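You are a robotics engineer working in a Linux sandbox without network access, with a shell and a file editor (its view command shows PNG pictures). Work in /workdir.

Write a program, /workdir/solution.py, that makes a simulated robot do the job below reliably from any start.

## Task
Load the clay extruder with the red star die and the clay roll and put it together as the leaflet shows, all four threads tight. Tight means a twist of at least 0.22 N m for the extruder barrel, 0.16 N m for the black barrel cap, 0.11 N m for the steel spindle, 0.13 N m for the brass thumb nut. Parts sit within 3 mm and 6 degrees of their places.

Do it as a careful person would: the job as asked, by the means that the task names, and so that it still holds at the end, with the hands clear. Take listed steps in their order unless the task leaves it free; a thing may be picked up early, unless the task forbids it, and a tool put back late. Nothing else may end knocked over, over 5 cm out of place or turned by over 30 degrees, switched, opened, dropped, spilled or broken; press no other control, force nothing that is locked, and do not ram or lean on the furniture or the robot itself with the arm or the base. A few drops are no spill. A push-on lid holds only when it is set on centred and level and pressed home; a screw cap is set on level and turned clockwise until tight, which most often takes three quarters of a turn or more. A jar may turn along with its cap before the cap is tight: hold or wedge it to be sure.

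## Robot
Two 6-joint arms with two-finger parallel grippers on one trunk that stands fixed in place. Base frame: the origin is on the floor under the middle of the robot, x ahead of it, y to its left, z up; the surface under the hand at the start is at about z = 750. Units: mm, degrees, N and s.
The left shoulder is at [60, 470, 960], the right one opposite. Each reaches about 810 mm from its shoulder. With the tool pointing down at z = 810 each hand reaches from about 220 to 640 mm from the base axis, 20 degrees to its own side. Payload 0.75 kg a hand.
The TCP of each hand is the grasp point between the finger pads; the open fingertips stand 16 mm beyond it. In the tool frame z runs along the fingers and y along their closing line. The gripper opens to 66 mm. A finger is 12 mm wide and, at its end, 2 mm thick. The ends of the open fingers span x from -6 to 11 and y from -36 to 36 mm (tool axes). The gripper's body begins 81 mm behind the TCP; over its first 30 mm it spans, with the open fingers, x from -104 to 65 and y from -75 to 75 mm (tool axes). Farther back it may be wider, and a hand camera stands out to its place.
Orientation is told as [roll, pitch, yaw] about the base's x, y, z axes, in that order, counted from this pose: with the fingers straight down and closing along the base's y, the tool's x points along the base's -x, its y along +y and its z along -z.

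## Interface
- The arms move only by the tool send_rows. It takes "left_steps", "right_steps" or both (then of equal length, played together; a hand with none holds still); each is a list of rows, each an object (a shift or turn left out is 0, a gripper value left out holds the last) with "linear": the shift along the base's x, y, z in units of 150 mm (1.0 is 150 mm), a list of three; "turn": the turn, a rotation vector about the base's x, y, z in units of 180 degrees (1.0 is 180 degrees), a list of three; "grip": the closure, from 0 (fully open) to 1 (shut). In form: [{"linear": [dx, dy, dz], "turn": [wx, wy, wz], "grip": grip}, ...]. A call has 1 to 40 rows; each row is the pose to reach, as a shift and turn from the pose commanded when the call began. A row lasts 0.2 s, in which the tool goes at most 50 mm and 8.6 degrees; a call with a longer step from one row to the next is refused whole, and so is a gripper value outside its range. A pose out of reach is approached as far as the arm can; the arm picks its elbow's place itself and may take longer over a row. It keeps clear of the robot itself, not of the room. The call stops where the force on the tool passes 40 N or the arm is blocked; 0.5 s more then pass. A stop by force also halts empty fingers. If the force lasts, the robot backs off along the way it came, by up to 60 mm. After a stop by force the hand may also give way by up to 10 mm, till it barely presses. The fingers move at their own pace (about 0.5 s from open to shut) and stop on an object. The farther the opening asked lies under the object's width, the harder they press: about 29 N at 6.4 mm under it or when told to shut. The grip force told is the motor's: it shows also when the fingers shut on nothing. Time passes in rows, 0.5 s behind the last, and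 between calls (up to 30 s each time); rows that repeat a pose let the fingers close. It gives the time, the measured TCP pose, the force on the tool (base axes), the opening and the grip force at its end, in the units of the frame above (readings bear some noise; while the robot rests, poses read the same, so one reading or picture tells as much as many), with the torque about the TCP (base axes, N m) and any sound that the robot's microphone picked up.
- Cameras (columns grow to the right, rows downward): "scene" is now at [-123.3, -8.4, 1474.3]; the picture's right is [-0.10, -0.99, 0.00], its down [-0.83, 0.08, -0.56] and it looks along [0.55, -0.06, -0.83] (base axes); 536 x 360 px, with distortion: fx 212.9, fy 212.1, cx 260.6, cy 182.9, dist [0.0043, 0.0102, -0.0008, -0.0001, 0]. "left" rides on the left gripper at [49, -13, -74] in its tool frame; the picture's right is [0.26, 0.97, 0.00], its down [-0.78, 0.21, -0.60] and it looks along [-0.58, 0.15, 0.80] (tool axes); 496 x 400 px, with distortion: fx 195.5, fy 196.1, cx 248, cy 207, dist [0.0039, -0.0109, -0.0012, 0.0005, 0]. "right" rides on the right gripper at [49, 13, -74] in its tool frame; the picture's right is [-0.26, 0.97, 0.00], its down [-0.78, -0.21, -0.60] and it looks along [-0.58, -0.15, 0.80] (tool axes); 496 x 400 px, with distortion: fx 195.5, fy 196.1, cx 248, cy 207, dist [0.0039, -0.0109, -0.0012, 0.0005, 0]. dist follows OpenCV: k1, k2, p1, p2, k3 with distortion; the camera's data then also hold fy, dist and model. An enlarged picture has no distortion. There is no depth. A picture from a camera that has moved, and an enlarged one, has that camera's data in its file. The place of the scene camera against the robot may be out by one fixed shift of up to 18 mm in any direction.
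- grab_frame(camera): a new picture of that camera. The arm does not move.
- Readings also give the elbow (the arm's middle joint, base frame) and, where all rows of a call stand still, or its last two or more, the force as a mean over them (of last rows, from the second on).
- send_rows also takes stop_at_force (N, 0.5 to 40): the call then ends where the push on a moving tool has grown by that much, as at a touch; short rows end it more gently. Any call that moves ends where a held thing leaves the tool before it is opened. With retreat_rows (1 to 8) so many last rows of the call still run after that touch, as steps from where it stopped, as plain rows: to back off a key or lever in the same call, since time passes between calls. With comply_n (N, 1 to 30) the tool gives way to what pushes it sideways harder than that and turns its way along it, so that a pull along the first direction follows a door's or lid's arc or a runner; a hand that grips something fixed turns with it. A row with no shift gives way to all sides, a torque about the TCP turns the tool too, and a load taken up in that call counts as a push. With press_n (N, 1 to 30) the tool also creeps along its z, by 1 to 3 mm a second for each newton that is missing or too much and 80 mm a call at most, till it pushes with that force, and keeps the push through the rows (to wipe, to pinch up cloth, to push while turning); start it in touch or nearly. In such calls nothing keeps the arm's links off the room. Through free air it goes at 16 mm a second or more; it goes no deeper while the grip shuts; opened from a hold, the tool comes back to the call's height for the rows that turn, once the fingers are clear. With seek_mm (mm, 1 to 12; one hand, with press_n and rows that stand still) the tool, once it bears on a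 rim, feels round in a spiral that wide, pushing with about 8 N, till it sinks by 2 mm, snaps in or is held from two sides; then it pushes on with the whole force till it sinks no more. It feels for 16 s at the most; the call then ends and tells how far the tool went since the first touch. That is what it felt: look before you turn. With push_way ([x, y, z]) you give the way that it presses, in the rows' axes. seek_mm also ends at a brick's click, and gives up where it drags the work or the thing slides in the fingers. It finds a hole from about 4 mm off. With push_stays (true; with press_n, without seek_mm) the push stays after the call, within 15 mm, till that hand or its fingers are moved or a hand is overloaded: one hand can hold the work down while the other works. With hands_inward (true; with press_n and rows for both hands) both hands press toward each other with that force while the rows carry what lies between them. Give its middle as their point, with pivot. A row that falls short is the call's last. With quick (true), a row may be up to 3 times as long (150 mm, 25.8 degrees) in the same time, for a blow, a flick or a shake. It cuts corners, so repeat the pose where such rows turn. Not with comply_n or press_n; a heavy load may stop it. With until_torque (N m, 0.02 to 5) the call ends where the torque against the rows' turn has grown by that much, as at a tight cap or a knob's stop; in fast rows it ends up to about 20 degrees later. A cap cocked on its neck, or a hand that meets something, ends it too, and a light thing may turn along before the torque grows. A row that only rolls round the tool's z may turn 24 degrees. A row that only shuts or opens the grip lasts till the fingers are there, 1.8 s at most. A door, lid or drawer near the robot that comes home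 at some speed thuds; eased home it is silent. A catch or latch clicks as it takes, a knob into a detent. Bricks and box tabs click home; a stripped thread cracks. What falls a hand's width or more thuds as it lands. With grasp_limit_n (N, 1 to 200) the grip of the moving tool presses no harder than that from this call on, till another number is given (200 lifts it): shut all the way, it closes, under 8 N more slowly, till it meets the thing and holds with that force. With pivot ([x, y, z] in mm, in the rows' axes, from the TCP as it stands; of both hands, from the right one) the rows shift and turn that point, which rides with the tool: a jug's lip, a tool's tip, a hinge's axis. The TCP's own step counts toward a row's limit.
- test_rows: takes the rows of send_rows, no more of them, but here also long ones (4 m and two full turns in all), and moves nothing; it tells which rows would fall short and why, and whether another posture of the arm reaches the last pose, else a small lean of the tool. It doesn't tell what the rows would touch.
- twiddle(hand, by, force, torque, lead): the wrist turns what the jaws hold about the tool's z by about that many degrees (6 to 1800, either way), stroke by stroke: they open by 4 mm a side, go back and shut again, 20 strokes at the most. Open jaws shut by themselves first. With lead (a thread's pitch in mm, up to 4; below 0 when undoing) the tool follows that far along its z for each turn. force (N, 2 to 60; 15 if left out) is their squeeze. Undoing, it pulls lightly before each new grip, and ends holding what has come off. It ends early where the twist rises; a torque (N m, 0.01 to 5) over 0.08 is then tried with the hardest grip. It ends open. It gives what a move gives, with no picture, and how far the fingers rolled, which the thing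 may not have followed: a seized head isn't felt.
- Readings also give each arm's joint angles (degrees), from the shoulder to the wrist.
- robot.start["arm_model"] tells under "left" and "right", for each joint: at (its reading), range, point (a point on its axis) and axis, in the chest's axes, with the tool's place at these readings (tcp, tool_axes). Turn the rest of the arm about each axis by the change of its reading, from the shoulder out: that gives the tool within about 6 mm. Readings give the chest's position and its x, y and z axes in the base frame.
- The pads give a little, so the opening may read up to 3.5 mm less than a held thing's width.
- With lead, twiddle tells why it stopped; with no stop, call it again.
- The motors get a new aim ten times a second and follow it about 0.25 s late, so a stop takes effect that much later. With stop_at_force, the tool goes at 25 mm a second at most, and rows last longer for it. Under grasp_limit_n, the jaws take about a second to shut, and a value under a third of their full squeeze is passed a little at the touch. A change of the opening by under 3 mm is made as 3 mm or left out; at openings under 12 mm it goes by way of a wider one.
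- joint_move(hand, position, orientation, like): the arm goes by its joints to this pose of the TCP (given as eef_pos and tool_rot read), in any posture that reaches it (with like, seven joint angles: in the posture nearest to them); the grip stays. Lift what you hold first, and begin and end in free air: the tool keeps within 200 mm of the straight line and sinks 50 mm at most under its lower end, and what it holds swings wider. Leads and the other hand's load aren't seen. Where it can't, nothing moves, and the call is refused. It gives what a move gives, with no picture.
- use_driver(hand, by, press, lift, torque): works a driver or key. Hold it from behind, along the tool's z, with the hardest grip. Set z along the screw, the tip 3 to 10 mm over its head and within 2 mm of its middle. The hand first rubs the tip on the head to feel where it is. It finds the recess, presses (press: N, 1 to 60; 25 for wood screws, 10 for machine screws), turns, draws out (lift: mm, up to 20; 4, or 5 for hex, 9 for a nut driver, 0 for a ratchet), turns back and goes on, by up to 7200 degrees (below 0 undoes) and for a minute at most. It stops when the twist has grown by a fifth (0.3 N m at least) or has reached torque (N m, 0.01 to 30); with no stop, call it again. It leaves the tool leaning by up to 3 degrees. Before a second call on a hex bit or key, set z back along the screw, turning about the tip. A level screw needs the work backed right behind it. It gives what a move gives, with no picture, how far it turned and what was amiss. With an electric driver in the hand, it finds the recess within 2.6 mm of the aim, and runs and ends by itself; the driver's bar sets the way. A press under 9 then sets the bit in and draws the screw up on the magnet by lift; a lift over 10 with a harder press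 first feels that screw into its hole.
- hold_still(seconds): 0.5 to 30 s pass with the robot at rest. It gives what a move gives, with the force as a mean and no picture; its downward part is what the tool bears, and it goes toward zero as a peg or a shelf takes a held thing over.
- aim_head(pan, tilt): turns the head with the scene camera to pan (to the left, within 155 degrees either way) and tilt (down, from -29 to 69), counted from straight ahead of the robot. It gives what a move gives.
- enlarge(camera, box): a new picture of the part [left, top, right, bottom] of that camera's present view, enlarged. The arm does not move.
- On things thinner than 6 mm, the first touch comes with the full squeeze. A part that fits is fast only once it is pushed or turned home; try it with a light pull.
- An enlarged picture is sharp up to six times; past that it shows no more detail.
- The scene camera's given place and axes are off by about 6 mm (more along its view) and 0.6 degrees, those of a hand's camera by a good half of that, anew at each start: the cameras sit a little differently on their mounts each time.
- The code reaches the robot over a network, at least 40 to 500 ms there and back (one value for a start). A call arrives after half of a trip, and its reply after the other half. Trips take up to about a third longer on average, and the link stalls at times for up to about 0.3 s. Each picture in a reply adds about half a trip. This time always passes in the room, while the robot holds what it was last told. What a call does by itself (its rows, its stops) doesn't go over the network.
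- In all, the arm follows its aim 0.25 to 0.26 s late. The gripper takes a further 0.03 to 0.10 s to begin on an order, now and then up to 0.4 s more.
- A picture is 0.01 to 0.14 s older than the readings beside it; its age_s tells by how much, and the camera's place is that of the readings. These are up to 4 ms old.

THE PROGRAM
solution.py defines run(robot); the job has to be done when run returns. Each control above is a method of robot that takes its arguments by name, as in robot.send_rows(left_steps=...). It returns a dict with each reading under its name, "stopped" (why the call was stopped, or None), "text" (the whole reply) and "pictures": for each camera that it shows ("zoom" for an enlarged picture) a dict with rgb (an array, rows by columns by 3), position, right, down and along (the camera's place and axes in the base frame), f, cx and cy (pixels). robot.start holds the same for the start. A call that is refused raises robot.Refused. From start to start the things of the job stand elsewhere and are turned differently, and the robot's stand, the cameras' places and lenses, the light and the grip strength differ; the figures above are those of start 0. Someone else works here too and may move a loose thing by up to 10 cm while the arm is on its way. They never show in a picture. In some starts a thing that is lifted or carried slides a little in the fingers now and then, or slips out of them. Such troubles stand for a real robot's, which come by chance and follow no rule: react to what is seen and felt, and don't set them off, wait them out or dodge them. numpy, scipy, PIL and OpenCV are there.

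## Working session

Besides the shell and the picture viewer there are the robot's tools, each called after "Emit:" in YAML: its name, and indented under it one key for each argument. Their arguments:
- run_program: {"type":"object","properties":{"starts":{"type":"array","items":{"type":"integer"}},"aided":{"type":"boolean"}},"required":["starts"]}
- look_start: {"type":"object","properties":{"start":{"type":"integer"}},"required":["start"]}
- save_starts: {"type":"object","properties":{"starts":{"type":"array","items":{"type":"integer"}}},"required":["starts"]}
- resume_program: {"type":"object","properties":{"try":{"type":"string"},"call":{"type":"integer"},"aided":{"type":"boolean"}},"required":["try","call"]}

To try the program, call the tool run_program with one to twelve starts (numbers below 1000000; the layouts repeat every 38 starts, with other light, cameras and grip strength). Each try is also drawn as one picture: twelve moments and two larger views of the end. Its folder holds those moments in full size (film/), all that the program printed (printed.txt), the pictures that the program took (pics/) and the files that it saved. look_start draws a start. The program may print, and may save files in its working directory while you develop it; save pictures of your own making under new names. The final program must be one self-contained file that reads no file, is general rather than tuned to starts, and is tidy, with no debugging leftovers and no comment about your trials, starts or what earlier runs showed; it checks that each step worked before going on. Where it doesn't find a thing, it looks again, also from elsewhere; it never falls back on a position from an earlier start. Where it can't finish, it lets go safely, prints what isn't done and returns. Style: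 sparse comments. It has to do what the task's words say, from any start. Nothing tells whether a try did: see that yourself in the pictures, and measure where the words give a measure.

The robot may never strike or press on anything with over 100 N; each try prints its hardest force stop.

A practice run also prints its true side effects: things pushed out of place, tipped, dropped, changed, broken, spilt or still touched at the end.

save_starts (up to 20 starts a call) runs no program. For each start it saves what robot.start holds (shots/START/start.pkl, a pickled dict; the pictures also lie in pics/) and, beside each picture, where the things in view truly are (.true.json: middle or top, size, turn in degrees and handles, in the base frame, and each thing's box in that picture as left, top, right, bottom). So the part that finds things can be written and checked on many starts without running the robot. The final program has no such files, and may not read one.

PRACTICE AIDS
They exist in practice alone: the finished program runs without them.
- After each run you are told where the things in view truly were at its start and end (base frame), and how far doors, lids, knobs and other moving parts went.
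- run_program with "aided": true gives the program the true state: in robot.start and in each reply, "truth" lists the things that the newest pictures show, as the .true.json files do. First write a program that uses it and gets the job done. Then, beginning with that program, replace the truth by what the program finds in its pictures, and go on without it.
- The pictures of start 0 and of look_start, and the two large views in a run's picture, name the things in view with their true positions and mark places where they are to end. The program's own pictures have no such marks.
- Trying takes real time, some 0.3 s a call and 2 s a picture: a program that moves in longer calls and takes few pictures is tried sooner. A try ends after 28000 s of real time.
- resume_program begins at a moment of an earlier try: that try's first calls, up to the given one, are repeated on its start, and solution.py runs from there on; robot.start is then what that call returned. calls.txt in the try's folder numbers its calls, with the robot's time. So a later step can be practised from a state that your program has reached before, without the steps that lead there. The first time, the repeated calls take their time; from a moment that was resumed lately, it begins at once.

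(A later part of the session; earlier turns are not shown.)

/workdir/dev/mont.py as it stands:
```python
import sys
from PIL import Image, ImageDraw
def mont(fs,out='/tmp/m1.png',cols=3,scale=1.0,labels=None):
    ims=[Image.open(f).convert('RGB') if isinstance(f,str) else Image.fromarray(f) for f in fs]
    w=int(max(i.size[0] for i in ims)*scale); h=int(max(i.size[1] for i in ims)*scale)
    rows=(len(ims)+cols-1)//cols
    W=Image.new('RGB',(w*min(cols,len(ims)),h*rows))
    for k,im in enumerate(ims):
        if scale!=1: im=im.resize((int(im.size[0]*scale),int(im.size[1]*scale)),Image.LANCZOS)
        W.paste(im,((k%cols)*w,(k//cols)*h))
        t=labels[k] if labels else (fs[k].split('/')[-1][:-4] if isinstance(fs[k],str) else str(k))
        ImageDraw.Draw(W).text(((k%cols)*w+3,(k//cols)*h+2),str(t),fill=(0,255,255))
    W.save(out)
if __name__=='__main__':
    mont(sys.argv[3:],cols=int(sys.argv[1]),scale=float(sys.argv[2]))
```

```bash
cd /workdir/dev; cat src/50_room.py src/60_survey.py; cat lk.py dev.py t15.py hooks.py last.sh
```

```text
# ---------------------------------------------------------------- what is in the way

def loft(near, far):
    """Corners between two rectangles, each (x0, x1, y0, y1, z)."""
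    return np.array([[(x, y, r[4]) for x in r[:2] for y in r[2:4]] for r in (near, far)], float).reshape(8, 3)


def lattice(corners, step):
    """Points over the faces of a loft."""
    box = corners.reshape(2, 2, 2, 3)
    counts = [int(norm(np.diff(box, axis=k)).max() / step) + 2 for k in range(3)]
    t = np.stack(np.meshgrid(*(np.linspace(0, 1, n) for n in counts)), -1).reshape(-1, 3)
    t = t[((t == 0) | (t == 1)).any(1)]
    a, b, c = (np.c_[1 - t[:, k], t[:, k]] for k in range(3))
    return np.einsum("ni,nj,nk,ijkd->nd", a, b, c, box)


FINGER_CUTS = (-3.5, 8.5, 0, 2, 16), (-11, 19, 1.5, 13, -30), (-13, 27, 4, 24, -42), (-19, 40, 7, 25, -81)
FINGER_LOFTS = [loft(near, far) for near, far in zip(FINGER_CUTS, FINGER_CUTS[1:])]
BODY_LOFTS = [loft((-30, 35, -75, 75, -81), (-30, 35, -75, 75, -125)), loft((-106, -30, -32, 32, -81), (-114, -30, -34, 34, -155)),
              loft((35, 66, -35, 35, -66), (35, 70, -35, 35, -115)), loft((-40, 40, -42, 42, -125), (-35, 35, -35, 35, -235))]
FINGERS = [Solid([corners * [1, side, 1] for corners in FINGER_LOFTS]) for side in (1, -1)]
BODY = Solid(BODY_LOFTS)
FINGER_POINTS = np.concatenate([lattice(corners, step) for corners, step in zip(FINGER_LOFTS, (9, 20, 22))])
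BODY_POINTS = np.concatenate([lattice(corners, 30) for corners in BODY_LOFTS])
FOREARM_SOLID = Solid([block_corners(-32, 32, -32, 32, -30, FOREARM)])
PLATFORM = Solid([block_corners(-360, 126, -700, 700, -360, -123)])
LEAFLET_FOOT = Shape(blocks=[(0, 2, -210, 210, 0, 45)])
LEAFLET = Solid([loft((-6, 200, -218, 218, 0), (122, 200, -218, 218, 272))])


def finger_screens(tool, width):
    return [(finger, tool @ shift(y=side * width / 2)) for finger, side in zip(FINGERS, (1, -1))]


def hand_points(width):
    """Points over the gripper in the tool frame, and the room that each needs."""
    finger = FINGER_POINTS + [0, width / 2, 0]
    points = np.r_[finger, finger * [1, -1, 1], BODY_POINTS]
    return points, np.minimum(0.08 * (FINGER_TIP - points[:, 2]), 10)


class Room:
    """The furniture and the places of the things."""

    def __init__(self, frame, arms):
        self.frame, self.arms = frame, arms
        self.ground = [(Solid([block_corners(-200, 900, -900, 900, -90, TABLE_Z - BOARD_Z)]), frame),
                       (Solid([block_corners(-160, 160, -400, 400, -20, 0)]), frame)]
        self.fixed = [(Solid([drum_corners(13, 0, 16)]), frame @ shift(100, -260))]
        self.places = {}

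    def terraces(self):
        """The raised flats on which things can lie, each the pose of its top and its half sizes."""
        stand = [(self.places[STAND] @ shift(z=12), (77, 57))] if STAND in self.places else []
        return [(self.frame, BOARD_HALF)] + stand

    def clearance(self, shape, T, moves=np.zeros((1, 3))):
        """How high a thing hovers after each of the moves."""
        points = carry(T, np.r_[shape.edges[::2, :3], shape.corners]) + moves[:, None]
        floor = np.full(points.shape[:2], TABLE_Z)
        for top, half in self.terraces():
            floor[(np.abs(carry(inv(top), points)[..., :2]) < half).all(-1)] = top[2, 3]
        return (points[..., 2] - floor).min(1)

    def over_edge(self, point, within):
        """The way down from a terrace, if its edge is that near."""
        for top, half in self.terraces():
            local = carry(inv(top), point)[:2]
            beyond = np.abs(local) - half
            axis = beyond.argmax()
            if abs(beyond[axis]) < within:
                return np.sign(local[axis]) * top[:3, axis]
        return None

    def tipped(self, poses, spot, within, tilts):
        """These poses tipped over an edge near the spot."""
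        outward = self.over_edge(spot, within)
        if outward is None:
            return []
        return [nudged(T, turn=np.cross(UP, outward) * tilt, about=spot) for T in poses for tilt in tilts]

    def things(self, but=()):
        return [(kind.shape, T) for kind, T in self.places.items() if kind not in but]

    def obstacles(self, arm, but=(), parked=False):
        left, right = (carry(each.base(), shoulder(each.side)) for each in self.arms)
        platform = pose((left + right) / 2, (0, 0, heading(left - right) - 90))
        solids = self.ground + self.fixed + self.things(but) + [(PLATFORM, platform)]
        for other in self.arms:
            if other is not arm and not parked:
                solids += finger_screens(other.tool, other.width) + [(BODY, other.tool)]
                solids.append((FOREARM_SOLID, other.base() @ links(other.side, other.joints)[1]))
        return solids

    @staticmethod
    def gaps(points, needs, solids, most=30.0):
        """The least room to spare for each set of points."""
        spare = np.full(points.shape[:-1], most)
        for solid, T in solids:
            local = carry(inv(T), points)
            near = ((local > solid.corners.min(0) - most) & (local < solid.corners.max(0) + most)).all(-1)
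            if near.any():
                spare[near] = np.minimum(spare[near], solid.gap(local[near]))
        return (spare - needs).min(-1)

    def arm_gaps(self, arm, q, width, solids, load=None):
        _, elbow, wrist, tool = (arm.base() @ T for T in links(arm.side, np.atleast_2d(q)))
        points, needs = hand_points(width)
        if load is not None:
            points, needs = np.r_[points, load], np.r_[needs, np.zeros(len(load))]
        points = np.einsum("nij,pj->npi", tool[:, :3, :3], points) + tool[:, None, :3, 3]
        forearm = np.stack([wrist[:, :3, 3] * (1 - t) + elbow[:, :3, 3] * t for t in (0.2, 0.4, 0.6)], 1)
        return np.minimum(self.gaps(points, needs, solids), self.gaps(forearm, 30.0, solids, 60.0))

    def passable(self, arm, a, b, ends, margin):
        """Whether the arm can swing from a to b; it may pass closer to things near the ends of its whole way."""
        q = np.r_[ends, np.linspace(a, b, int(np.max(np.abs(b - a) / [1.5, 1.5, 1.5, 4, 4, 7])) + 2)]
        gaps, where = self.arm_gaps(arm, q, arm.width, self.obstacles(arm), arm.load()), forward(arm.side, q)[:, :3, 3]
        wanted = np.minimum(*(gaps[k] - 1.5 + margin / 140 * norm(where - where[k]) for k in (0, 1)))
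        return (gaps >= np.minimum(wanted, margin)).all()

    def route(self, arm, goal):
        """Postures by which the arm gets there without touching anything."""
        ends = np.array([arm.joints, goal])
        if self.passable(arm, *ends, ends, 14):
            return [goal]
        stops = np.array([q for end in (*ends, ends.mean(0)) for q in self.postures_above(arm, end)])
        stops = np.concatenate([stops, arm.trail[-6:]] + [np.c_[stops[:, :3], np.tile(end[3:], (len(stops), 1))] for end in ends])
        stops = np.r_[ends, np.unique(stops[within_limits(stops) & (np.abs(stops[:, 4]) > 5)], axis=0)]
        gaps = self.arm_gaps(arm, stops, arm.width, self.obstacles(arm), arm.load())
        for margin in (14, 6):
            free = stops[gaps >= min(gaps[:2].min(), margin)]
            way = shortest_way(np.abs(free[:, None] - free) @ [3, 3, 3, 1, 1, 0.5] + 40,
                               lambda a, b: self.passable(arm, free[a], free[b], ends, margin))
            if way:
                return free[way]
        raise Trouble(f"no free way for the {arm.name} arm")

    @staticmethod
    def postures_above(arm, q):
        tool = arm.tool_at(q)
        back = unit((shoulder(arm.side) - tool[:3, 3]) * [1, 1, 0])
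        for lift in (8, 18, 32):
            yield q - [0, lift, 0, 0, 0, 0]
        for up, away, aside in ((50, 0, 0), (50, 60, 0), (120, 30, 0), (130, 130, 0), (230, 80, 0), (40, 40, 80), (40, 40, -80)):
            yield arm.posture_near(nudged(tool, up * UP + away * back + aside * np.cross(UP, back)), q)
        yield np.r_[q[0], arm.home[1:]]


def shortest_way(lengths, passable):
    """The nodes that lead from node 0 to node 1; an edge is tested only when it is needed."""
    checked = set()
    for _ in range(500):
        distances, nexts = dijkstra(lengths, indices=1, return_predecessors=True)
        if np.isinf(distances[0]):
            break
        way = [0]
        while way[-1] != 1:
            way.append(nexts[way[-1]])
        for a, b in zip(way, way[1:]):
            if (a, b) not in checked and not passable(a, b):
                lengths[a, b] = lengths[b, a] = np.inf
                break
            checked.add((a, b))
        else:
            return way[1:]
    return None


def within_limits(q, margin=3.0):
    with np.errstate(invalid="ignore"):
        return ((q > JOINT_LOW + margin) & (q < JOINT_HIGH - margin)).all(-1)


# ---------------------------------------------------------------- finding the things with the scene camera

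def paints(rgb, wood):
    light, red, yellow = (a - b for a, b in zip(tones(cv2.GaussianBlur(rgb, (0, 0), 0.7)), tones(wood)))
    neutral = (yellow < -0.12) & (red > -0.26) & (red < 0.05)
    brass = (yellow > 0.18) & (red < 0.6 * yellow) | (red < -0.1) & (red > -0.33) & (yellow > 0) & (light > 0.1)
    masks = {"green": (red < -0.4) & (yellow > -0.25),
             "red": (red > 0.1) & (yellow < -0.2),
             "clay": (red > 0.13) & (yellow > -0.22) & (yellow < 0.1),
             "orange": (red > 0.12) & (yellow > 0.06) & (red > 0.6 * yellow),
             "brass": brass,
             "yellow": brass | (red < -0.09) & (red > -0.36) & (yellow > -0.14) & (light > -0.5),
             "black": (light < -0.45) & (yellow < -0.05) & (red > -0.27) & (red < 0.05) & (rgb.max(2) > 0),
             "white": neutral & (light > -0.05) | (rgb.min(2) > 225),
             "paper": (yellow < -0.08) & (red > -0.24) & (light > -0.4),
             "grey": neutral & (light > -1.1),
             "blue": yellow < -0.6}
    return {name: mask.astype(np.float32) for name, mask in masks.items()}


def footprint(view, solid, T, grow=0):
    mask = np.zeros(view.size[::-1], np.uint8)
    for piece in solid.pieces:
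        uv = np.clip(view.project(carry(T, piece)), -9999, 9999)
        cv2.fillConvexPoly(mask, cv2.convexHull(uv.round().astype(np.int32)), 1)
    return cv2.dilate(mask, np.ones((2 * grow + 1,) * 2, np.uint8)) > 0


def top_view(tiles, frame, low=(-260, -680), high=(400, 680)):
    """The tiles joined into one view straight down, at a pixel a millimetre on the board."""
    eye, axes = carry(inv(frame), tiles[0].eye), frame[:3, :3].T
    view = View({"rgb": np.zeros((high[0] - low[0], high[1] - low[1], 3), np.uint8), "f": eye[2],
                 "cx": high[1] - eye[1], "cy": high[0] - eye[0], "position": tiles[0].eye,
                 "right": -axes[1], "down": -axes[0], "along": -axes[2]})
    y, x = np.meshgrid(high[1] - np.arange(view.size[0]), high[0] - np.arange(view.size[1]))
    grid, best = carry(frame, np.stack([x, y, 0 * x], -1)), np.zeros(x.shape)
    for tile in tiles:
        uv = tile.project(grid)
        better = tile.margin(uv) > best
        view.rgb[better], best[better] = tile.sample(uv)[better], tile.margin(uv)[better]
    return view


class Survey:
    """Finds things by colour and outline in one view."""

    def __init__(self, room, view, wood):
        self.room, self.view = room, view
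        self.paints = paints(view.rgb, wood)
        self.screens, self.scores = [], {}
        v, u = np.indices(view.size[::-1])
        rays = np.dstack([(np.dstack([u, v]) - view.centre) / view.focal, np.ones(u.shape)]) @ view.pose[:3, :3].T
        ground = carry(inv(room.frame), view.eye + rays * (TABLE_Z - view.eye[2]) / np.minimum(rays[..., 2:], -0.01))
        self.open = (erode(view.rgb.max(2) > 0, 9) & (ground[..., 0] > -200) & (ground[..., 0] < 390)
                     & (np.abs(ground[..., 1]) < np.minimum(650, 630 + ground[..., 0])))
        for solid, T in room.fixed:
            self.explain(solid, T)

    def explain(self, solid, T):
        self.screens.append((solid, T))
        self.open &= ~footprint(self.view, solid, T, 3)
        covered = footprint(self.view, solid, T, 1)
        for paint in self.paints.values():
            paint[covered] = 0

    def find_leaflet(self):
        lean = spin(1, 26)
        poses = [self.room.frame @ pose((225, 0, TABLE_Z - BOARD_Z), (0, 0, yaw)) @ lean for yaw in np.arange(-14, 14.1, 1)]
        found = search(LEAFLET_FOOT, poses, self.view, (), 90, 2, self.paints["paper"])
        place = found[0][1] @ inv(lean)
        self.room.fixed.append((LEAFLET, place))
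        self.explain(LEAFLET, place)

    def grounded(self, shape, T):
        """Slides the pose along the line of sight till it rests."""
        ray = carry(T, shape.middle) - self.view.eye
        moves = np.outer(np.arange(-40, 80, 0.5), ray / ray[2])
        return pose(moves[(self.room.clearance(shape, T, moves) > -0.3).argmax()]) @ T

    def guesses(self, kind, spot, rests):
        poses = kind.lyings(spot, rests)
        return poses + self.room.tipped(filter(kind.upright, poses), spot, min(kind.shape.radius, 30), (-10, 15, 30, 45))

    def judge(self, kind, T):
        """Refines a guess; gives how well the picture bears it out, and the pose."""
        shape, loose = kind.shape, kind is not STAND
        tilt = 8 if loose and self.room.over_edge(carry(T, shape.middle), shape.radius / 1.5) is not None else 0.2
        T = self.grounded(shape, T) if loose else shift(z=BOARD_Z - T[2, 3]) @ T
        support, T = fit_shape(shape, T, self.view, self.screens, (tilt, tilt, 6, 5, 5, 0.3), (4, 2.5, 1.6))
        T = self.grounded(shape, T) if loose else T
        skin = carry(T, shape.skin)
        free = in_sight(self.view, skin, self.screens)
        if free.mean() < 0.25:
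            return 0.0, T
        colour = self.view.sample(self.view.project(skin[free])[None], self.paints[kind.colour]).mean()
        body, halo = footprint(self.view, shape, T, 2), footprint(self.view, shape, T, 6)
        spill = self.paints[kind.colour][halo & ~body].mean()
        return support * (0.3 + 0.7 * min(1.3 * colour, 1)) * (1 - spill) * min(free.mean() + 0.4, 1), T

    def spots(self, kind, count):
        """Middles of clusters of edges, those of the right colour first."""
        size = int(1.4 * kind.shape.radius * pixels_per_mm(self.view, self.room.frame[:3, 3])) | 1
        ways = [cv2.blur(field * (field > 0.3) * self.open, (size, size)) for field in edge_fields(self.view)]
        rounded = sum(ways) - np.abs(sum(way * np.exp(0.25j * np.pi * k) for k, way in enumerate(ways))) / 0.8
        paint = self.paints[kind.colour]
        paint = np.maximum(cv2.blur(paint * self.open, (size, size)) - cv2.blur(paint, (3 * size, size)), 0)
        density = cv2.GaussianBlur(np.sqrt(np.maximum(rounded + 0.2 * sum(ways), 0)) * (paint + 0.06), (0, 0), size / 6)
        for _ in range(count):
            _, peak, _, uv = cv2.minMaxLoc(density)
            if peak < 0.003:
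                break
            cv2.circle(density, uv, size, 0, -1)
            ray = self.view.ray(np.array(uv))
            yield self.view.eye + ray * (BOARD_Z + kind.rests[0][2, 3] + (kind.rests[0] @ np.r_[kind.shape.middle, 0])[2]
                                         - self.view.eye[2]) / ray[2]

    def find(self, kind, last=None):
        """(score, pose); the place where the thing was last seen has the benefit of the doubt."""
        best = (0.0, None) if last is None else self.judge(kind, last)
        if best[0] > 0.55:
            return best[0] + 0.25, best[1]
        for rests in (kind.rests[:1], kind.rests[1:]):
            for spot in self.spots(kind, 6) if rests and best[0] < 0.7 else ():
                found = search(kind.shape, self.guesses(kind, spot, rests), self.view, (), 10 + kind.shape.radius / 3, 2,
                               self.paints[kind.colour])
                best = max([best] + [self.judge(kind, T) for _, T in found[:6 if kind is STAND else 3]], key=first)
                if best[0] > 0.85:
                    break
        return best

    def find_all(self, kinds, least):
        """Places of these things; the clearest are settled first, so that no spot is taken twice."""
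        places = {}
        for wanted in (0.65, least):
            found = {kind: self.find(kind, self.room.places.get(kind)) for kind in kinds if kind not in places}
            while found and max(map(first, found.values())) > wanted:
                kind = max(found, key=lambda kind: found[kind][0])
                note("survey", kind, *found[kind])
                self.scores[kind], places[kind] = found.pop(kind)
                self.explain(kind.shape, places[kind])
                covered = footprint(self.view, kind.shape, places[kind])
                for other, (_, T) in list(found.items()):
                    if T is not None and (covered & footprint(self.view, other.shape, T)).any():
                        found[other] = self.find(other, T)
        return places
exec(open('/workdir/dev/dv.py').read()); exec(open('/workdir/dev/dev.py').read())
import glob,collections,re
note=lambda *a:None
def dumps(pat='035_*',kind=None):
    for f in sorted(glob.glob(f'/workdir/runs/{pat}/v*.pkl')):
        if kind is None or glob.glob(f[:-4]+'_'+kind+'.jpg'): yield f
def short(f): p=f.split('/'); return p[-2].replace('_start','s')[3:]+'v'+p[-1][1:4]
def path(n,run='035'): s,v=n[1:].split('v'); return f'/workdir/runs/{run}_start{s}/v{int(v):03d}.pkl'
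class D:
    def __init__(s,f):
        s.f=f; s.name=short(f); s.view,s.screens,s.kind,s.by,s.across,s.axes,s.finds,s.places=load(f); s.look=Look(s.view,s.screens,s.across,s.axes)
        s.support,s.T=max([f[4:] for f in s.finds],key=first) if s.finds else (0,None)
def show(items,cols=5,scale=0.6,out='/tmp/m1.png'):
    """items: (view,[(shape,T)],screens,label)"""
    ims=[]
    for v,it,sc,label in items:
        im=overlay(v,it,screens=sc)[...,::-1].copy()
        im=cv2.resize(im,(int(496*scale),int(496*scale*items[0][0].size[1]/items[0][0].size[0])),interpolation=cv2.INTER_AREA)
        cv2.putText(im,label,(3,13),0,0.42,(0,0,0),3); cv2.putText(im,label,(3,13),0,0.42,(255,255,255),1); ims.append(im)
    while len(ims)%cols: ims.append(0*ims[0])
    cv2.imwrite(out,np.vstack([np.hstack(ims[i:i+cols]) for i in range(0,len(ims),cols)]))
NAMES={STAND:'extruder stand',DIE:'red star die',BARREL:'extruder barrel',CLAY:'red clay roll',PISTON:'brass piston',CAP:'black barrel cap',SPINDLE:'steel spindle',HANDLE:'orange handle bar',NUT:'brass thumb nut',SLIDE:'white catch slide',BLUE_DIE:'blue round die',YELLOW_DIE:'yellow square die'}
JOB=[None]; PICS=[0]; _SV=[]
def true_place(link,board,kind):
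    t=link.truth[NAMES[kind]]; T=truth_pose(link,board,NAMES[kind])
    if kind is SLIDE: T=T@spin(2,90)
    tilt=t.get('tilt',0)
    if tilt>60: T=T@spin(1,-tilt if kind is SPINDLE else tilt)
    return T@pose(-kind.shape.middle)
def truth(h,kind,cam='scene'):
    if not h.link.robot.start.get('truth'): return ''
    h.link.truth.pop(NAMES[kind],None); h.link.shoot(cam); t=h.link.truth.get(NAMES[kind]); s=h.link.truth['extruder stand']
    return 'unseen' if t is None else f"T({t['centre'][0]-s['centre'][0]:.0f},{t['centre'][1]-s['centre'][1]:.0f}) z{t['foot_top_z'][0]-760:.0f}-{t['foot_top_z'][1]-760:.0f} yaw{t['yaw']:.0f} tilt{t['tilt']}"
def note(*a):
    h=JOB[0]
    if a[0]=='survey':
        k,sc,T=a[1:]; d=''
        if T is not None and NAMES[k] in getattr(h.link,'truth',{}):
            e=norm((carry(T,k.shape.middle)-carry(true_place(h.link,h.board,k),k.shape.middle))); d=f'[{e:.0f}]' if e>4 else ''
        _SV.append(f"{k.name.split()[-1][:3]}{sc:.2f}{d}"); return
    if _SV: log('survey',*_SV); _SV.clear()
    log(f"{getattr(h.link,'count',0)}|{h.link.state['time_s']:.0f}" if h else '',*[x.name if isinstance(x,Kind) else x for x in a])
def snap(view,items,tag,screens=()):
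    cv2.imwrite(f'v{PICS[0]:03d}_{tag}.jpg',overlay(view,items,screens=screens)[...,::-1]); PICS[0]+=1
import sys
_look,_find=Hands.look,Look.find
def _l(self,camera,kind,*a,**k):
    L=_look(self,camera,kind,*a,**k); L.kind=kind; L.n=PICS[0]; PICS[0]+=1; L.by=sys._getframe(1).f_code.co_name; L.finds=[]
    v=copy.copy(L.view); L.plain=v
    if L.by in('find_square','seen_in_place'): cv2.imwrite(f'v{L.n:03d}_{kind.name.split()[-1]}.jpg',v.rgb[...,::-1]); dump((v,L.screens,kind,L.by,L.across,L.axes,[],dict(self.room.places)),f'v{L.n:03d}.pkl')
    L.places=dict(self.room.places)
    return L
def _fi(L,shape,guesses,span,spread):
    s,T=_find(L,shape,guesses,span,spread)
    if hasattr(L,'n'):
        kind=next(k for k in (L.kind,*NAMES) if k.shape is shape)
        note('look',f'v{L.n}',kind,round(s,2),*(['wide'] if len(guesses)>20 else [turn_between(guesses[0],T).round(1)]),(carry(T,shape.middle)-carry(guesses[0],shape.middle)).round(1))
        L.finds.append((kind,np.array(guesses[:40]),span,spread,s,T))
        best=max(L.finds,key=lambda f:f[4])
        cv2.imwrite(f'v{L.n:03d}_{L.kind.name.split()[-1]}.jpg',overlay(L.view,[(best[0].shape,best[5])],screens=L.screens)[...,::-1])
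        dump((L.plain,L.screens,L.kind,L.by,L.across,L.axes,L.finds,L.places),f'v{L.n:03d}.pkl')
    return s,T
Hands.look,Look.find=_l,_fi
_Sinit=Survey.__init__
def _si(self,room,view,wood):
    _Sinit(self,room,view,wood); cv2.imwrite(f'v{PICS[0]:03d}_survey.jpg',view.rgb[...,::-1]); dump((copy.copy(view).__dict__.__class__({k:v for k,v in view.__dict__.items() if k not in('shading','fields')}),wood,room.frame,list(room.fixed),dict(room.places),list(JOB[0].built) if JOB[0] else [],getattr(JOB[0].link,'truth',None) if JOB[0] else None),f's{PICS[0]:03d}.pkl'); PICS[0]+=1
Survey.__init__=_si
def save(h,name): dump((h.link,h),name+'.pkl'); note('SAVED',name)
def cont(robot,f):
    h=resume(robot,'/workdir/runs/'+f+'.pkl')[1]; JOB[0]=h; return h
import traceback
_note=note
def note(*a):
    if a[0]=='TROUBLE': a=a+('/'.join(f"{f.name}" for f in traceback.extract_tb(a[1].__traceback__)[2:]),type(a[1]).__name__)
    _note(*a)
_init,_finish,_ready=Job.__init__,Job.finish,Job.get_ready
def _i(self,robot): JOB[0]=self; _init(self,robot)
def _f(self,step):
    note('absent',step.kind,self.seen_in_place(step)[0])
    _finish(self,step); save(self,step.kind.name.split()[-1])
def _g(self): _ready(self); save(self,'start')
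Job.__init__,Job.finish,Job.get_ready=_i,_f,_g
_run=run
def run(robot):
    _run(robot); h=JOB[0]; note('END',*[truth(h,s.kind) for s in STEPS])
import pickle, time, os
np.set_printoptions(precision=2,suppress=True,linewidth=200)
_LOG=open('log.txt','w')
def log(*a):
    print(*[round(x,2) if isinstance(x,float) else x for x in a],file=_LOG,flush=True)
_call=Link.call
def _c(self,name,**k):
    self.count=getattr(self,'count',0)+1
    r=_call(self,name,**k)
    if 'truth' in r:
        self.truth=getattr(self,'truth',{t['name']:t for t in self.robot.start.get('truth',[])}); self.truth.update({t['name']:t for t in r['truth']})
    if r.get('stopped') or name in('twiddle',): log('   #',self.count,name,'stopped:',r.get('stopped'))
    extra=[l for l in r['text'].split('\n') if not l.startswith(('left_','right_','chest','head','time_s','taken')) and 'times;' not in l and 'stops so far' not in l and not l.startswith('stopped') and 'joints allow' not in l]
    if extra: log('   #',self.count,name,extra)
    return r
Link.call=_c
def _gs(self):
    d=dict(self.__dict__); d.pop('robot'); d['state']={k:v for k,v in d['state'].items() if k!='pictures'}; return d
Link.__getstate__=_gs
class _P(pickle.Pickler):
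    def persistent_id(self,o):
        if isinstance(o,(Kind,Solid)): return next((n for n,v in globals().items() if v is o and n.isupper()),None)
        return o.__name__ if isinstance(o,type) and globals().get(o.__name__) is o else None
    def reducer_override(self,o):
        t=type(o)
        if not isinstance(o,(type,tuple)) and globals().get(t.__name__) is t and t.__module__==__name__:
            st=o.__getstate__(); return (object.__new__,(t,),st)
        return NotImplemented
def dump(o,n):
    with open(n,'wb') as f: _P(f).dump(o)
def load(n):
    u=type('U',(pickle.Unpickler,),{'persistent_load':lambda s,i:globals()[i]})(open(n,'rb')); return u.load()
def resume(robot,f):
    st=load(f); link=st[0]; link.robot=robot; link.state.update(robot.start); link.count=getattr(link,'count',0)
    return st
def truth_pose(link,board,name):
    b=link.truth['extruder ware board']; t=link.truth[name]
    W=board.frame@inv(pose([b['centre'][0],b['centre'][1],760],(0,0,b['yaw']+90)))
    return W@pose(t['centre'],(0,0,t['yaw']))
def overlay(view,items,scale=1,screens=()):
    im=cv2.resize(view.rgb,None,fx=scale,fy=scale,interpolation=cv2.INTER_CUBIC)
    for k,(shape,T) in enumerate(items):
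        uv=drawn(shape,T,view,screens)[1]
        for p in (uv+.5)*scale-.5: cv2.circle(im,(int(p[0]*16),int(p[1]*16)),18,[(0,255,255),(255,0,255),(0,255,0)][k%3],-1,cv2.LINE_AA,4)
    return im
#!/bin/bash
# last.sh RUN [grep pattern] ; A,B = call range
cd /workdir/runs; d=$1; awk -F'|' -v a=${A:-0} -v b=${B:-99999} '{ if ($1 ~ /^[0-9]+$/) c=$1+0; if (c>=a && c<=b) print }' $d/log.txt | grep -E "${2:-.}" | grep -vE "${X:-settle|cal (left|right)|lift|shut|SAVED}" | sed 's/ \+/ /g; s/\[ /[/g; s/ \]/]/g; s/\(\.[0-9]\)[0-9]\([] ]\)/\1\2/g' | cut -c1-${W:-150} | tail -n +${F:-1} | head -${N:-100}
```

```bash
cd /workdir/dev; A=780 B=900 W=200 N=70 ./last.sh 035_start7; echo ------; A=330 B=620 W=190 N=110 ./last.sh 035_start9
```

```text
782|1119 look v90 catch slide 1.0 [-0.2 0.1 0.1] [1.1 -1.4 0.1]
survey sta0.6 die1.2 die1.1 sli1.14[4]
796|1128 plan catch slide 34.6 32.1 right -52 [-53.4 0. 21.7] None
800|1136 look v92 stand 0.6 [0.1 0. 0.7] [2.5 -1.9 -0.4]
800|1136 stop 0.8 0.25
805|1144 look v93 catch slide 0.9 [-0.1 2.2 -0.1] [4.5 0.3 -0.8]
816|1156 look v94 catch slide 0.7 [-0.7 0.1 -0.] [-0.1 -1.5 -1.2]
818|1157 look v95 catch slide 0.7 wide [-0.7 11.2 -54.2]
818|1157 placing 22.2 [76.1 50.4 75.0 -59.1 68.4 118.6]
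827|1166 look v96 catch slide 0.7 [0.9 2.8 0.6] [-0.8 0.8 2.1]
829|1167 look v97 catch slide 0.7 wide [10.5 -2.6 -56.9]
837|1178 over [-3.2 2.0 12.9] [0.5 0.4 0.3]
838|1179 down 0 [0.6 0.6 8.2] [0.0 -0.1 0.0] [-5. -6.3 3.3]
839|1180 down 0 [1.7 -0.0 6.2] [-0.0 -0.5 0.1] [-6.7 -9.7 7.1]
840|1181 down 0 [1.9 0.4 5.3] [0.0 -0.5 -0.0] [-6. -12.3 6.7]
841|1185 down 1 [3.7 -1.1 3.9] [0.0 -0.1 -0.4] [4.9 14.3 -6.5]
842|1186 down 0 [1.9 0.5 3.9] [-0.1 -0.5 -0.2] [-7.4 -11.1 7.9]
843|1190 down 1 [1.1 -0.3 4.0] [0.0 -0.5 -0.1] [4.6 14.5 -4.8]
844|1195 down 2 [1.4 1.1 4.4] [0.1 -0.4 -0.0] [5.4 15.7 -5.3]
845|1200 down 3 [2.1 1.5 4.3] [0.4 -0.3 -0.3] [4.7 14.4 -5.3]
847|1202 slide 4 -0.9 [0.6 -26.2 16.4] [-0.4 -2.7 4.6] T(38,-9) z12-29 yaw-103 tilt1
850|1204 look v98 catch slide 0.6 [-0.3 -0.7 -0.1] [-0.2 -0.1 -0.6]
852|1206 look v99 catch slide 0.8 wide [13.6 -6.3 -58.8]
853|1206 rest [9.2 -2.3 -4.0] 4.7 T(38,-9) z12-30 yaw-103 tilt1
survey sta0.7 die1.2 die1.19
867|1216 look v101 catch slide 0.7 [0. 0. -1.6] [-11.8 2.7 0.]
868|1216 inspect catch slide 0.7 [12.0 -0.0 0.0] T(38,-9) z12-28 yaw-103 tilt0
868|1216 TROUBLE the catch slide is not seated inspect Trouble
survey sta0.8 die1.2 die1.1 sta0.9 die1.2 die1.19
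884|1216 plan catch slide 44.0 32.7 left -52 [-53.4 0. 21.7] None
887|1228 look v104 stand 0.7 [0. -0. -0.4] [-0.6 -0.2 0.8]
887|1228 stop 0.6 0.04
891|1231 look v105 catch slide 0.6 [-0. 0.9 -0.3] [-1.9 1.5 -0.3]
900|1241 TROUBLE the fingers missed the catch slide fetch/pick Trouble
survey sta0.9 die1.2 die1.1 sta0.8 die1.2 die1.19
------
331|460 look v31 clay roll 0.9 [-1.7 2.7 -0.] [-2.6 -1.6 -4.2]
334|463 over [-0.4 0.0 42.2] [-0.1 0.1 -0.0]
335|464 down 0 [-0.8 -0.6 37.4] [-0. -0.1 0.0] [18.9 22.5 0.5]
336|465 down 0 [-0.7 0.2 29.3] [-0.0 0.1 0.0] [2.1 2.7 4.]
337|467 down 0 [-0.8 0.2 21.0] [0.0 0.2 0.0] [1.1 3.5 3.3]
338|468 down 0 [-0.7 -0.8 11.3] [-0.2 0.0 0.0] [3.3 3.4 4.]
339|469 down 0 [0.3 1.0 7.2] [0.2 -0.2 0.0] [2.3 2.5 4.6]
340|470 down 0 [1.0 1.6 6.9] [0.7 -0.6 0.0] [10.5 10.9 7.7]
341|474 down 1 [0.2 1.1 7.1] [0.4 -0.3 -0.1] [16.9 20.3 -0.7]
342|479 down 2 [0.1 -0.9 7.3] [0.1 -0.3 0.1] [14.8 19.2 0.2]
343|484 down 3 [1.2 1.9 7.1] [0.3 -0.4 -0.0] [16.1 21.8 -0.2]
346|486 look v32 clay roll 0.8 [-2.5 2.7 -0.] [-1. -1. 0.8]
347|486 rest [-0.2 -0.0 8.3] 2.9 T(1,1) z122-179 yaw-8 tilt2
352|492 look v33 barrel 0.6 [-0. -0. 0.] [1. 0.3 0.1]
352|492 placing 1.7 [47.3 53.3 47.9 -0.5 21.8 0.2]
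357|497 look v34 clay roll 0.9 [2.5 -1.8 0.] [1.1 0.8 -0.3]
362|503 over [0.2 0.3 43.2] [0.1 0.0 0.1]
363|504 down 0 [1.2 -0.8 39.3] [-0.0 -0.2 0.0] [10. 8.8 2.4]
364|506 down 0 [0.3 -1.0 32.6] [-0.2 0.0 -0.1] [2.5 2. 4.1]
365|507 down 0 [-0.5 -0.7 24.9] [-0.3 -0.0 0.1] [3.2 3.2 4.5]
366|508 down 0 [0.0 -0.2 18.0] [-0.3 -0.0 0.1] [2.3 2.7 3.4]
367|509 down 0 [-1.4 0.3 10.4] [0.3 0.4 -0.0] [2.8 2.8 3.5]
368|511 down 0 [1.1 0.8 7.6] [0.6 -0.4 0.0] [8.5 11.3 6.5]
369|512 down 0 [1.8 1.0 7.5] [0.6 -0.8 0.0] [6.4 6.3 7.2]
370|516 down 1 [0.2 1.5 7.7] [0.4 -0.4 -0.2] [16.5 20.9 0.3]
371|521 down 2 [-0.1 -0.4 7.6] [0.2 -0.1 -0.1] [16.1 20.2 -0.8]
372|526 down 3 [0.8 1.9 8.1] [0.3 -0.5 -0.0] [16.3 20.5 -0.7]
375|528 look v35 clay roll 0.8 [-1.8 1.4 -0.] [-1.3 -1.3 -0.6]
376|528 rest [-0.9 0.0 7.6] 1.8 T(0,1) z122-178 yaw-9 tilt1
377|530 TROUBLE the clay roll does not go in put_in Trouble
382|539 look v36 clay roll 0.9 [1.3 -2.7 0.] [0.9 0.2 0.1]
survey sta0.8 die1.2 nut1.2 die1.1 rol1.1 pis1.1 spi1.0 cap1.0 bar0.9 sli0.8 sta0.8 die1.2 nut1.2 die1.1 rol1.1 pis1.0 spi1.0 cap0.9 bar0.9 sli0.85
408|555 plan clay roll 8.3 2.8 right -60 [-5.8 0. 46.4] None
413|569 look v39 clay roll 0.9 [-0.2 -0. 0.] [-0.4 0.4 1.]
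424|582 look v40 clay roll 0.9 [-0.1 0.4 0.] [0. 0.1 -1.4]
429|588 look v41 barrel 0.7 [0. 0. -0.] [-0.2 -0.7 0.3]
429|588 placing 2.0 [52.7 55.8 44.7 -45.1 29.4 53.5]
433|591 look v42 clay roll 1.0 [0.2 0.1 -0.] [0. 0.1 0.1]
438|597 over [-0.1 -0.0 39.0] [-0.3 0.6 -0.0]
439|598 down 0 [-0.8 0.2 30.7] [-0.1 0.0 0.2] [3.1 4.2 3.]
440|600 down 0 [0.3 -0.0 24.6] [-0.2 -0.1 -0.0] [2.4 3.1 3.7]
441|601 down 0 [0.6 0.8 20.2] [0.0 -0.2 0.1] [2.5 2.6 3.4]
442|602 down 0 [0.1 0.3 16.0] [-0.0 -0.2 0.2] [3.2 3.1 3.9]
443|603 down 0 [-0.1 0.0 11.3] [-0.0 -0.2 0.2] [2.5 2.8 2.7]
444|604 down 0 [0.6 0.0 7.2] [-0.0 -0.4 -0.0] [0.9 1.9 5.5]
445|606 down 0 [1.1 1.4 7.5] [0.4 -0.4 0.1] [0.4 1.7 6.7]
446|610 down 1 [0.2 1.2 7.6] [0.5 -0.4 -0.2] [11.2 20. -3.7]
447|614 down 2 [0.3 0.9 7.5] [0.4 -0.4 0.0] [12. 19.8 -3.8]
448|619 down 3 [1.5 2.0 7.4] [0.2 -0.4 -0.1] [11.6 19.5 -4.5]
451|622 look v43 clay roll 0.7 [-0.6 0.7 0.] [-0.1 -0.8 0.7]
453|623 look v44 clay roll 0.8 wide [-15.7 -8.6 -15.]
454|623 rest [1.0 0.1 8.4] 0.4 T(0,0) z122-179 yaw-27 tilt1
458|628 look v45 barrel 0.7 [0. 0. -0.] [-0.3 0.2 0.2]
458|628 placing 2.1 [52.8 55.5 45.9 -47.7 28.3 56.2]
462|632 look v46 clay roll 0.9 [2.7 -4.4 0.] [-0.9 -0.2 -1.]
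464|634 over [0.5 -0.2 42.2] [-0.1 0.1 0.0]
465|636 down 0 [-0.7 -1.0 34.3] [-0.1 0.1 0.2] [16.6 24.1 -1.1]
466|637 down 0 [0.1 -0.4 26.9] [-0.0 -0.0 0.0] [3.5 3.9 2.7]
467|638 down 0 [1.0 -0.0 20.8] [-0.1 -0.1 0.] [2.1 2.7 3.4]
468|639 down 0 [0.6 -0.2 13.8] [-0.1 -0.0 0.0] [-0.5 -1.5 3.]
469|641 down 0 [0.9 -0.1 8.2] [-0.1 -0.2 -0.0] [3.7 5.3 3.9]
470|642 down 0 [0.9 0.7 8.0] [0.3 -0.2 -0.0] [0.9 0.9 4.8]
471|646 down 1 [0.5 0.7 7.9] [0.4 -0.3 -0.1] [13.4 21.9 -1.9]
472|651 down 2 [-0.2 0.8 7.8] [0.3 -0.3 -0.1] [12.9 21.6 -2.3]
473|656 down 3 [1.1 1.3 7.9] [0.4 -0.2 -0.5] [12.9 21.1 -2.]
476|658 look v47 clay roll 0.9 [1. -4. -0.] [1.1 -0.4 0.6]
477|658 rest [4.5 -0.8 8.7] 4.4 T(0,0) z122-178 yaw-27 tilt1
482|664 look v48 barrel 0.7 [-0. 0. -0.] [-0.5 0.9 -0.1]
482|664 placing 3.9 [47.2 57.7 36.5 0.7 34.1 0.0]
487|669 look v49 clay roll 0.9 [2.9 -1.3 -0.] [-1.7 -0. -3.1]
487|669 TROUBLE the right arm cannot reach that far put_in/insert/line/line_path Trouble
 # 491 send_rows ['heard: thud, thud']
survey sta0.8 die1.2 nut1.2 die1.2 pis1.0 spi1.0 rol0.9 cap0.9 bar0.9 sli0.8 sta0.8 rol1.2 die1.2 die1.2 nut1.1 pis1.1 spi1.0 cap0.9 bar0.9 sli0.88
512|685 plan clay roll 6.4 2.8 right 90 [8. 0. 35.5] None
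516|696 look v52 clay roll 0.9 [0.1 -0.1 0.2] [-0.2 0.2 0.3]
 # 522 send_rows stopped: stopped in row 5 (right hand): the held thing left the tool; the commanded pose is now the measured one
survey sta0.8 die1.2 die1.2 nut1.2 pis1.1 spi1.0 bar1.0 cap0.9 rol0.9 sli0.8 sta0.8 rol1.2 die1.2 die1.2 nut1.1 pis1.1 spi1.0 cap0.9 bar0.9 sli0.87
543|714 plan clay roll 7.1 2.8 right 75 [8.3 0. 39.2] None
547|724 look v55 clay roll 0.9 [-0.4 0.4 -0.2] [-0. 0.3 0.7]
556|736 look v56 clay roll 0.9 [0.2 -0.2 -0.5] [0.1 0.1 0.2]
560|741 look v57 barrel 0.7 [-0. -0. 0.] [-1.7 -1.3 0.3]
560|741 placing 2.2 [37.3 59.9 47.5 86.8 38.1 81.0]
566|748 look v58 clay roll 1.0 [0.2 -0.1 -0.] [0. 0.1 0.2]
567|749 over [-0.2 -0.1 43.1] [-0.3 -0.0 -0.0]
568|750 down 0 [-0.2 -0.6 35.3] [-0.3 -0.1 -0.2] [4.1 2.4 3.4]
569|752 down 0 [-0.0 -0.2 27.7] [-0.1 -0.3 0.0] [2.5 3.4 3.8]
570|753 down 0 [-0.1 0.0 20.7] [-0.1 -0.0 -0.1] [0.4 -0.6 2.4]
571|754 down 0 [0.8 0.1 12.5] [-0.0 -0.4 -0.1] [-2.4 -1.4 2.6]
572|755 down 0 [0.7 -0.0 8.] [0.1 -0.2 -0.2] [2.1 1.5 4.2]
573|757 down 0 [1.3 0.7 7.8] [0.3 -0.5 -0.0] [-7. -5.7 5.3]
574|761 down 1 [0.1 0.9 7.9] [0.3 -0.4 -0.1] [-13.5 -10.5 4.2]
575|766 down 2 [-0.0 1.2 7.8] [0.4 -0.2 0.0] [-14.7 -10.4 4.1]
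576|770 down 3 [0.5 3.6 8.0] [0.4 -0.5 -0.1] [-15.2 -10.7 4.3]
579|773 look v59 clay roll 1.0 [-2.1 0.5 -0.] [-0.7 -2.4 -0.5]
580|773 rest [0.3 -0.4 7.5] 2.0 T(-1,1) z122-179 yaw-158 tilt2
 # 586 hold_still stopped: stopped (right hand): the force on the tool passed its limit at 40 N (the readings are from after the stop); the commanded pose is now the measured one
587|782 look v60 barrel 0.1 [0. 0. -0.] [0.6 -0.5 0.]
587|782 TROUBLE the barrel is not where it should be put_in/bring/find_axis Trouble
 # 588 hold_still stopped: stopped (right hand): the force on the tool passed its limit at 40 N (the readings are from after the stop); the commanded pose is now the measured one
 # 589 send_rows ['right hand out of reach, approached as far as the arm can: row 1 (row 1: the arm is stretched; short by 25.0 mm and 3.0 degrees)']
 # 590 send_rows ['right hand out of reach, approached as far as the arm can: row 1 (row 1: the arm is stretched; short by 34.0 mm and 1.0 degrees)']
 # 591 send_rows ['heard: thud']
 # 592 send_rows stopped: stopped in row 4 (right hand): the arm was blocked; the commanded pose is now the measured one
 # 595 send_rows stopped: stopped in row 4 (right hand): the arm was blocked; the commanded pose is now the measured one
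595|791 TROUBLE the right arm: stopped in row 4 (right hand): the arm was blocked; the commanded pose is now the measured one free_hands/let_go/back_off/follow/check Trouble
 # 598 send_rows stopped: stopped in row 5 (right hand): the force on the tool passed its limit at 40 N (the readings are from after the stop); the commanded pose is now the measured one
598|794 TROUBLE the right arm: stopped in row 5 (right hand): the force on the tool passed its limit at 40 N (the readings are from after the stop); the commanded pose is now the measured on
 # 601 send_rows stopped: stopped in row 4 (right hand): the arm was blocked; the commanded pose is now the measured one
601|798 TROUBLE the right arm: stopped in row 4 (right hand): the arm was blocked; the commanded pose is now the measured one free_hands/let_go/back_off/follow/check Trouble
 # 604 send_rows stopped: stopped in row 5 (right hand): the force on the tool passed its limit at 40 N (the readings are from after the stop); the commanded pose is now the measured one
```

```bash
cd /workdir/dev; A=230 B=332 W=170 N=60 ./last.sh 035_start9; cd ../runs/035_start9; ls | head -80 | tr '\n' ' '; tail -25 printed.txt | cut -c1-400; cd ../../dev; python3 mont.py 4 0.7 ../runs/035_start9/v03[2-5]_*.jpg ../runs/035_start9/v04[37]_*.jpg ../runs/035_start9/v059_*.jpg ../runs/035_start9/v060_*.jpg
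```

```text
234|275 stroke 990.0 51.3 0.2 0.0 [1. 0.6 2.1] 
235|283 stroke 900.0 51.0 0.2 0.0 [0.9 -0.4 1.1] 
236|291 stroke 810.0 51.3 0.1 0.0 [1.1 0.0 0.4] 
237|299 stroke 720.0 51.0 0.1 -0.0 [1.1 -0.3 0.2] 
238|307 stroke 630.0 51.3 0.1 -0.0 [1.0 -0.3 0.8] 
239|315 stroke 540.0 51.0 0.1 -0.0 [1.1 -0.1 0.0] 
240|323 stroke 450.0 51.3 0.2 0.0 [1.0 -0.3 0.3] 
241|331 stroke 360.0 51.0 0.1 0.0 [0.9 -0.0 0.0] 
242|339 stroke 270.0 51.3 0.2 0.0 [0.9 0.3 0.0] 
243|347 stroke 180.0 50.8 0.1 0.0 [0.9 -0.1 0.6] 
244|355 stroke 90.0 51.2 0.1 -0.0 [1.0 -0.1 -0.4] 
246|362 stroke 20.0 50.8 0.1 -0.0 [1.0 0.0 0.3] T(0,0) z62-155 yaw156 tilt0
248|364 stroke 10.0 50.8 0.1 0.0 [1. 0.1 0.2] T(0,0) z62-155 yaw147 tilt0
250|366 stroke 0.0 50.8 0.2 0.0 [0.8 0.0 0.4] T(0,0) z62-155 yaw137 tilt0
252|372 stroke -10.0 51.0 0.3 0.1 [0.6 -0.3 -0.1] T(0,0) z62-155 yaw128 tilt0
254|373 stroke -20.0 50.8 0.8 0.6 [0.9 -0.6 -0.4] T(0,0) z62-155 yaw124 tilt0
256|375 stroke -30.0 51.0 0.5 0.3 [1.4 -0.4 -0.6] T(0,0) z62-155 yaw122 tilt0
survey sta0.7 rol1.2 die1.2 nut1.2 die1.2 pis1.0 spi1.0 bar0.9 cap0.9 sli0.87
271|385 look v22 barrel 0.9 [0.1 -0.1 0.] [3.4 0.2 -0.7]
272|385 inspect barrel 0.9 [-0.3 3.4 -0.6] T(0,0) z62-155 yaw122 tilt0
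273|385 mouth [0.5 0.8 1.0] [-0.0 -0.0 0.]
273|385 absent clay roll 1.0
survey sta0.7 rol1.2 die1.2 die1.2 nut1.2 pis1.1 cap1.0 spi0.9 bar0.9 sli0.86
281|385 plan clay roll 8.7 2.7 right -60 [-5.8 0. 46.4] None
285|397 look v25 clay roll 0.9 [0. 0. -0.] [-1.4 0.3 0.5]
295|410 look v26 clay roll 1.0 [0.2 0.2 0.] [1. 1.1 1.2]
299|414 look v27 barrel 0.8 [0. -0.1 0.] [0.3 -0.3 0.9]
299|414 placing 2.0 [41.8 55.0 46.6 45.9 28.6 -54.6]
304|420 look v28 clay roll 1.0 [0.3 -0. 0.] [0.1 -0.1 -0.4]
309|426 over [-0.3 0.5 43.7] [0.0 0.1 0.0]
310|427 down 0 [0.3 -0.6 34.8] [-0.1 0.0 -0.3] [3. 0.7 4.]
311|428 down 0 [-0.1 -0.3 24.5] [-0.2 0.0 0.0] [-0.6 0.5 3.3]
312|430 down 0 [0.0 -0.3 15.3] [-0.1 -0.1 0.1] [1.9 2.6 3.6]
313|431 down 0 [0.6 -0.2 9.3] [0.2 -0.3 -0.1] [-3.1 -2.1 5.6]
314|432 down 0 [1.1 0.5 9.2] [0.5 -0.2 -0.3] [2.2 1.2 6.8]
315|436 down 1 [0.0 0.7 9.5] [0.5 -0.1 -0.2] [-13.5 -9.6 4.4]
316|441 down 2 [0.8 0.6 9.2] [0.3 -0.1 -0.3] [-14.4 -10.9 4.4]
317|446 down 3 [0.9 2.4 9.5] [0.4 -0.3 -0.3] [-13.1 -11. 3.]
320|448 look v29 clay roll 0.9 [8.1 -4.8 -0.] [1.6 2.1 2.2]
321|448 rest [9.4 -0.8 12.] 9.8 T(-1,1) z123-180 yaw10 tilt1
326|454 look v30 barrel 0.7 [0. -0. 0.] [0.3 -0.4 0.6]
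326|454 placing 3.1 [47.1 56.4 38.7 1.2 34.7 -0.4]
331|460 look v31 clay roll 0.9 [-1.7 2.7 -0.] [-2.6 -1.6 -4.2]
barrel.pkl calls.txt die.pkl film film.png log.txt pics printed.txt s000.pkl s002.pkl s008.pkl s011.pkl s013.pkl s014.pkl s021.pkl s024.pkl s037.pkl s038.pkl s050.pkl s051.pkl s053.pkl s054.pkl solution.py start.pkl v000_survey.jpg v001.pkl v001_die.jpg v002_survey.jpg v003.pkl v003_die.jpg v004.pkl v004_die.jpg v005.pkl v005_stand.jpg v006.pkl v006_die.jpg v007.pkl v007_die.jpg v008_survey.jpg v009.pkl v009_die.jpg v010.pkl v010_barrel.jpg v011_survey.jpg v012.pkl v012_barrel.jpg v013_survey.jpg v014_survey.jpg v015.pkl v015_barrel.jpg v016.pkl v016_barrel.jpg v017.pkl v017_die.jpg v018.pkl v018_barrel.jpg v019.pkl v019_barrel.jpg v020.pkl v020_barrel.jpg v021_survey.jpg v022.pkl v022_barrel.jpg v023.pkl v023_barrel.jpg v024_survey.jpg v025.pkl v025_roll.jpg v026.pkl v026_roll.jpg v027.pkl v027_barrel.jpg v028.pkl v028_roll.jpg v029.pkl v029_roll.jpg v030.pkl v030_barrel.jpg v031.pkl v031_roll.jpg Stopped, because the right arm: stopped in row 5 (right hand): the arm was blocked; the commanded pose is now the measured one. Not done: clay roll, piston, barrel cap, spindle, handle bar, thumb nut, catch slide.
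```

View /tmp/m1.png

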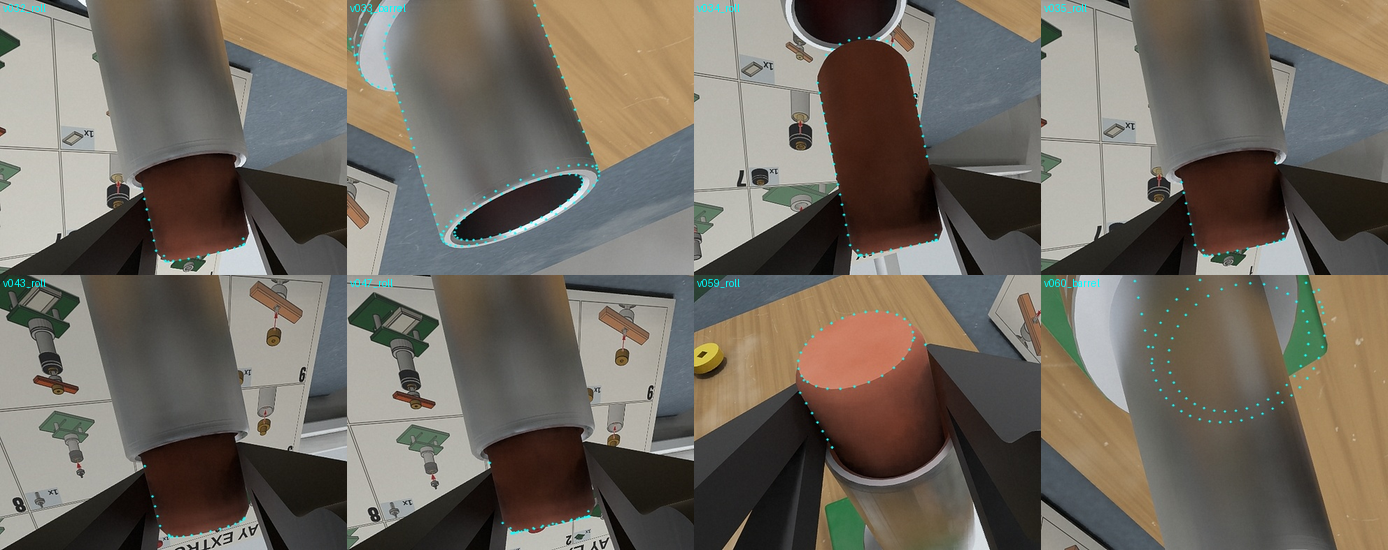

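```bash
cd /workdir/runs/035_start9; sed -n '484,493p;519,523p;578,596p' calls.txt | cut -c1-260; ls film pics | head -40 | tr '\n' ' '; ls pics | tail -8
```

```text
484 673.1 s send_rows
485 674.2 s send_rows
486 675.5 s send_rows
487 677.9 s send_rows
488 679.0 s send_rows
489 680.2 s send_rows
490 682.5 s send_rows
491 684.8 s joint_move
492 685.0 s enlarge
493 685.2 s enlarge
519 707.9 s send_rows
520 709.2 s send_rows
521 711.7 s send_rows
522 713.5 s joint_move
523 713.6 s enlarge
578 780.8 s joint_move
579 781.7 s hold_still
580 781.8 s enlarge
581 782.8 s hold_still
582 783.6 s send_rows
583 784.5 s send_rows
584 785.7 s send_rows
585 787.0 s send_rows
586 788.1 s send_rows
587 789.3 s send_rows
588 790.8 s send_rows
589 791.9 s send_rows
590 792.9 s send_rows
591 794.4 s send_rows
592 795.5 s send_rows
593 796.6 s send_rows
594 798.0 s send_rows
595 799.1 s send_rows
596 800.1 s send_rows
film: 00_0s.png 01_57s.png 02_105s.png 03_162s.png 04_242s.png 05_383s.png 06_556s.png 07_657s.png 08_771s.png 09_815s.png 10_816s.png 11_816s.png  pics: 000_left.json 000_left.png 000_right.json 000_right.png 000_scene.json 000_scene.png 004_scene.json 004_scene.png 005_zoom.json 005_zoom.png 006_zoom.json 006_zoom.png 007_zoom.json 007_zoom.png 008_zoom.json 008_zoom.png 009_zoom.json 009_zoom.png 010_zoom.json 010_zoom.png 011_zoom.json 011_zoom.png 012_zoom.json 012_zoom.png 016_left.json 667_scene.json
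667_scene.png
668_scene.json
668_scene.png
669_scene.json
669_scene.png
670_scene.json
670_scene.png
```

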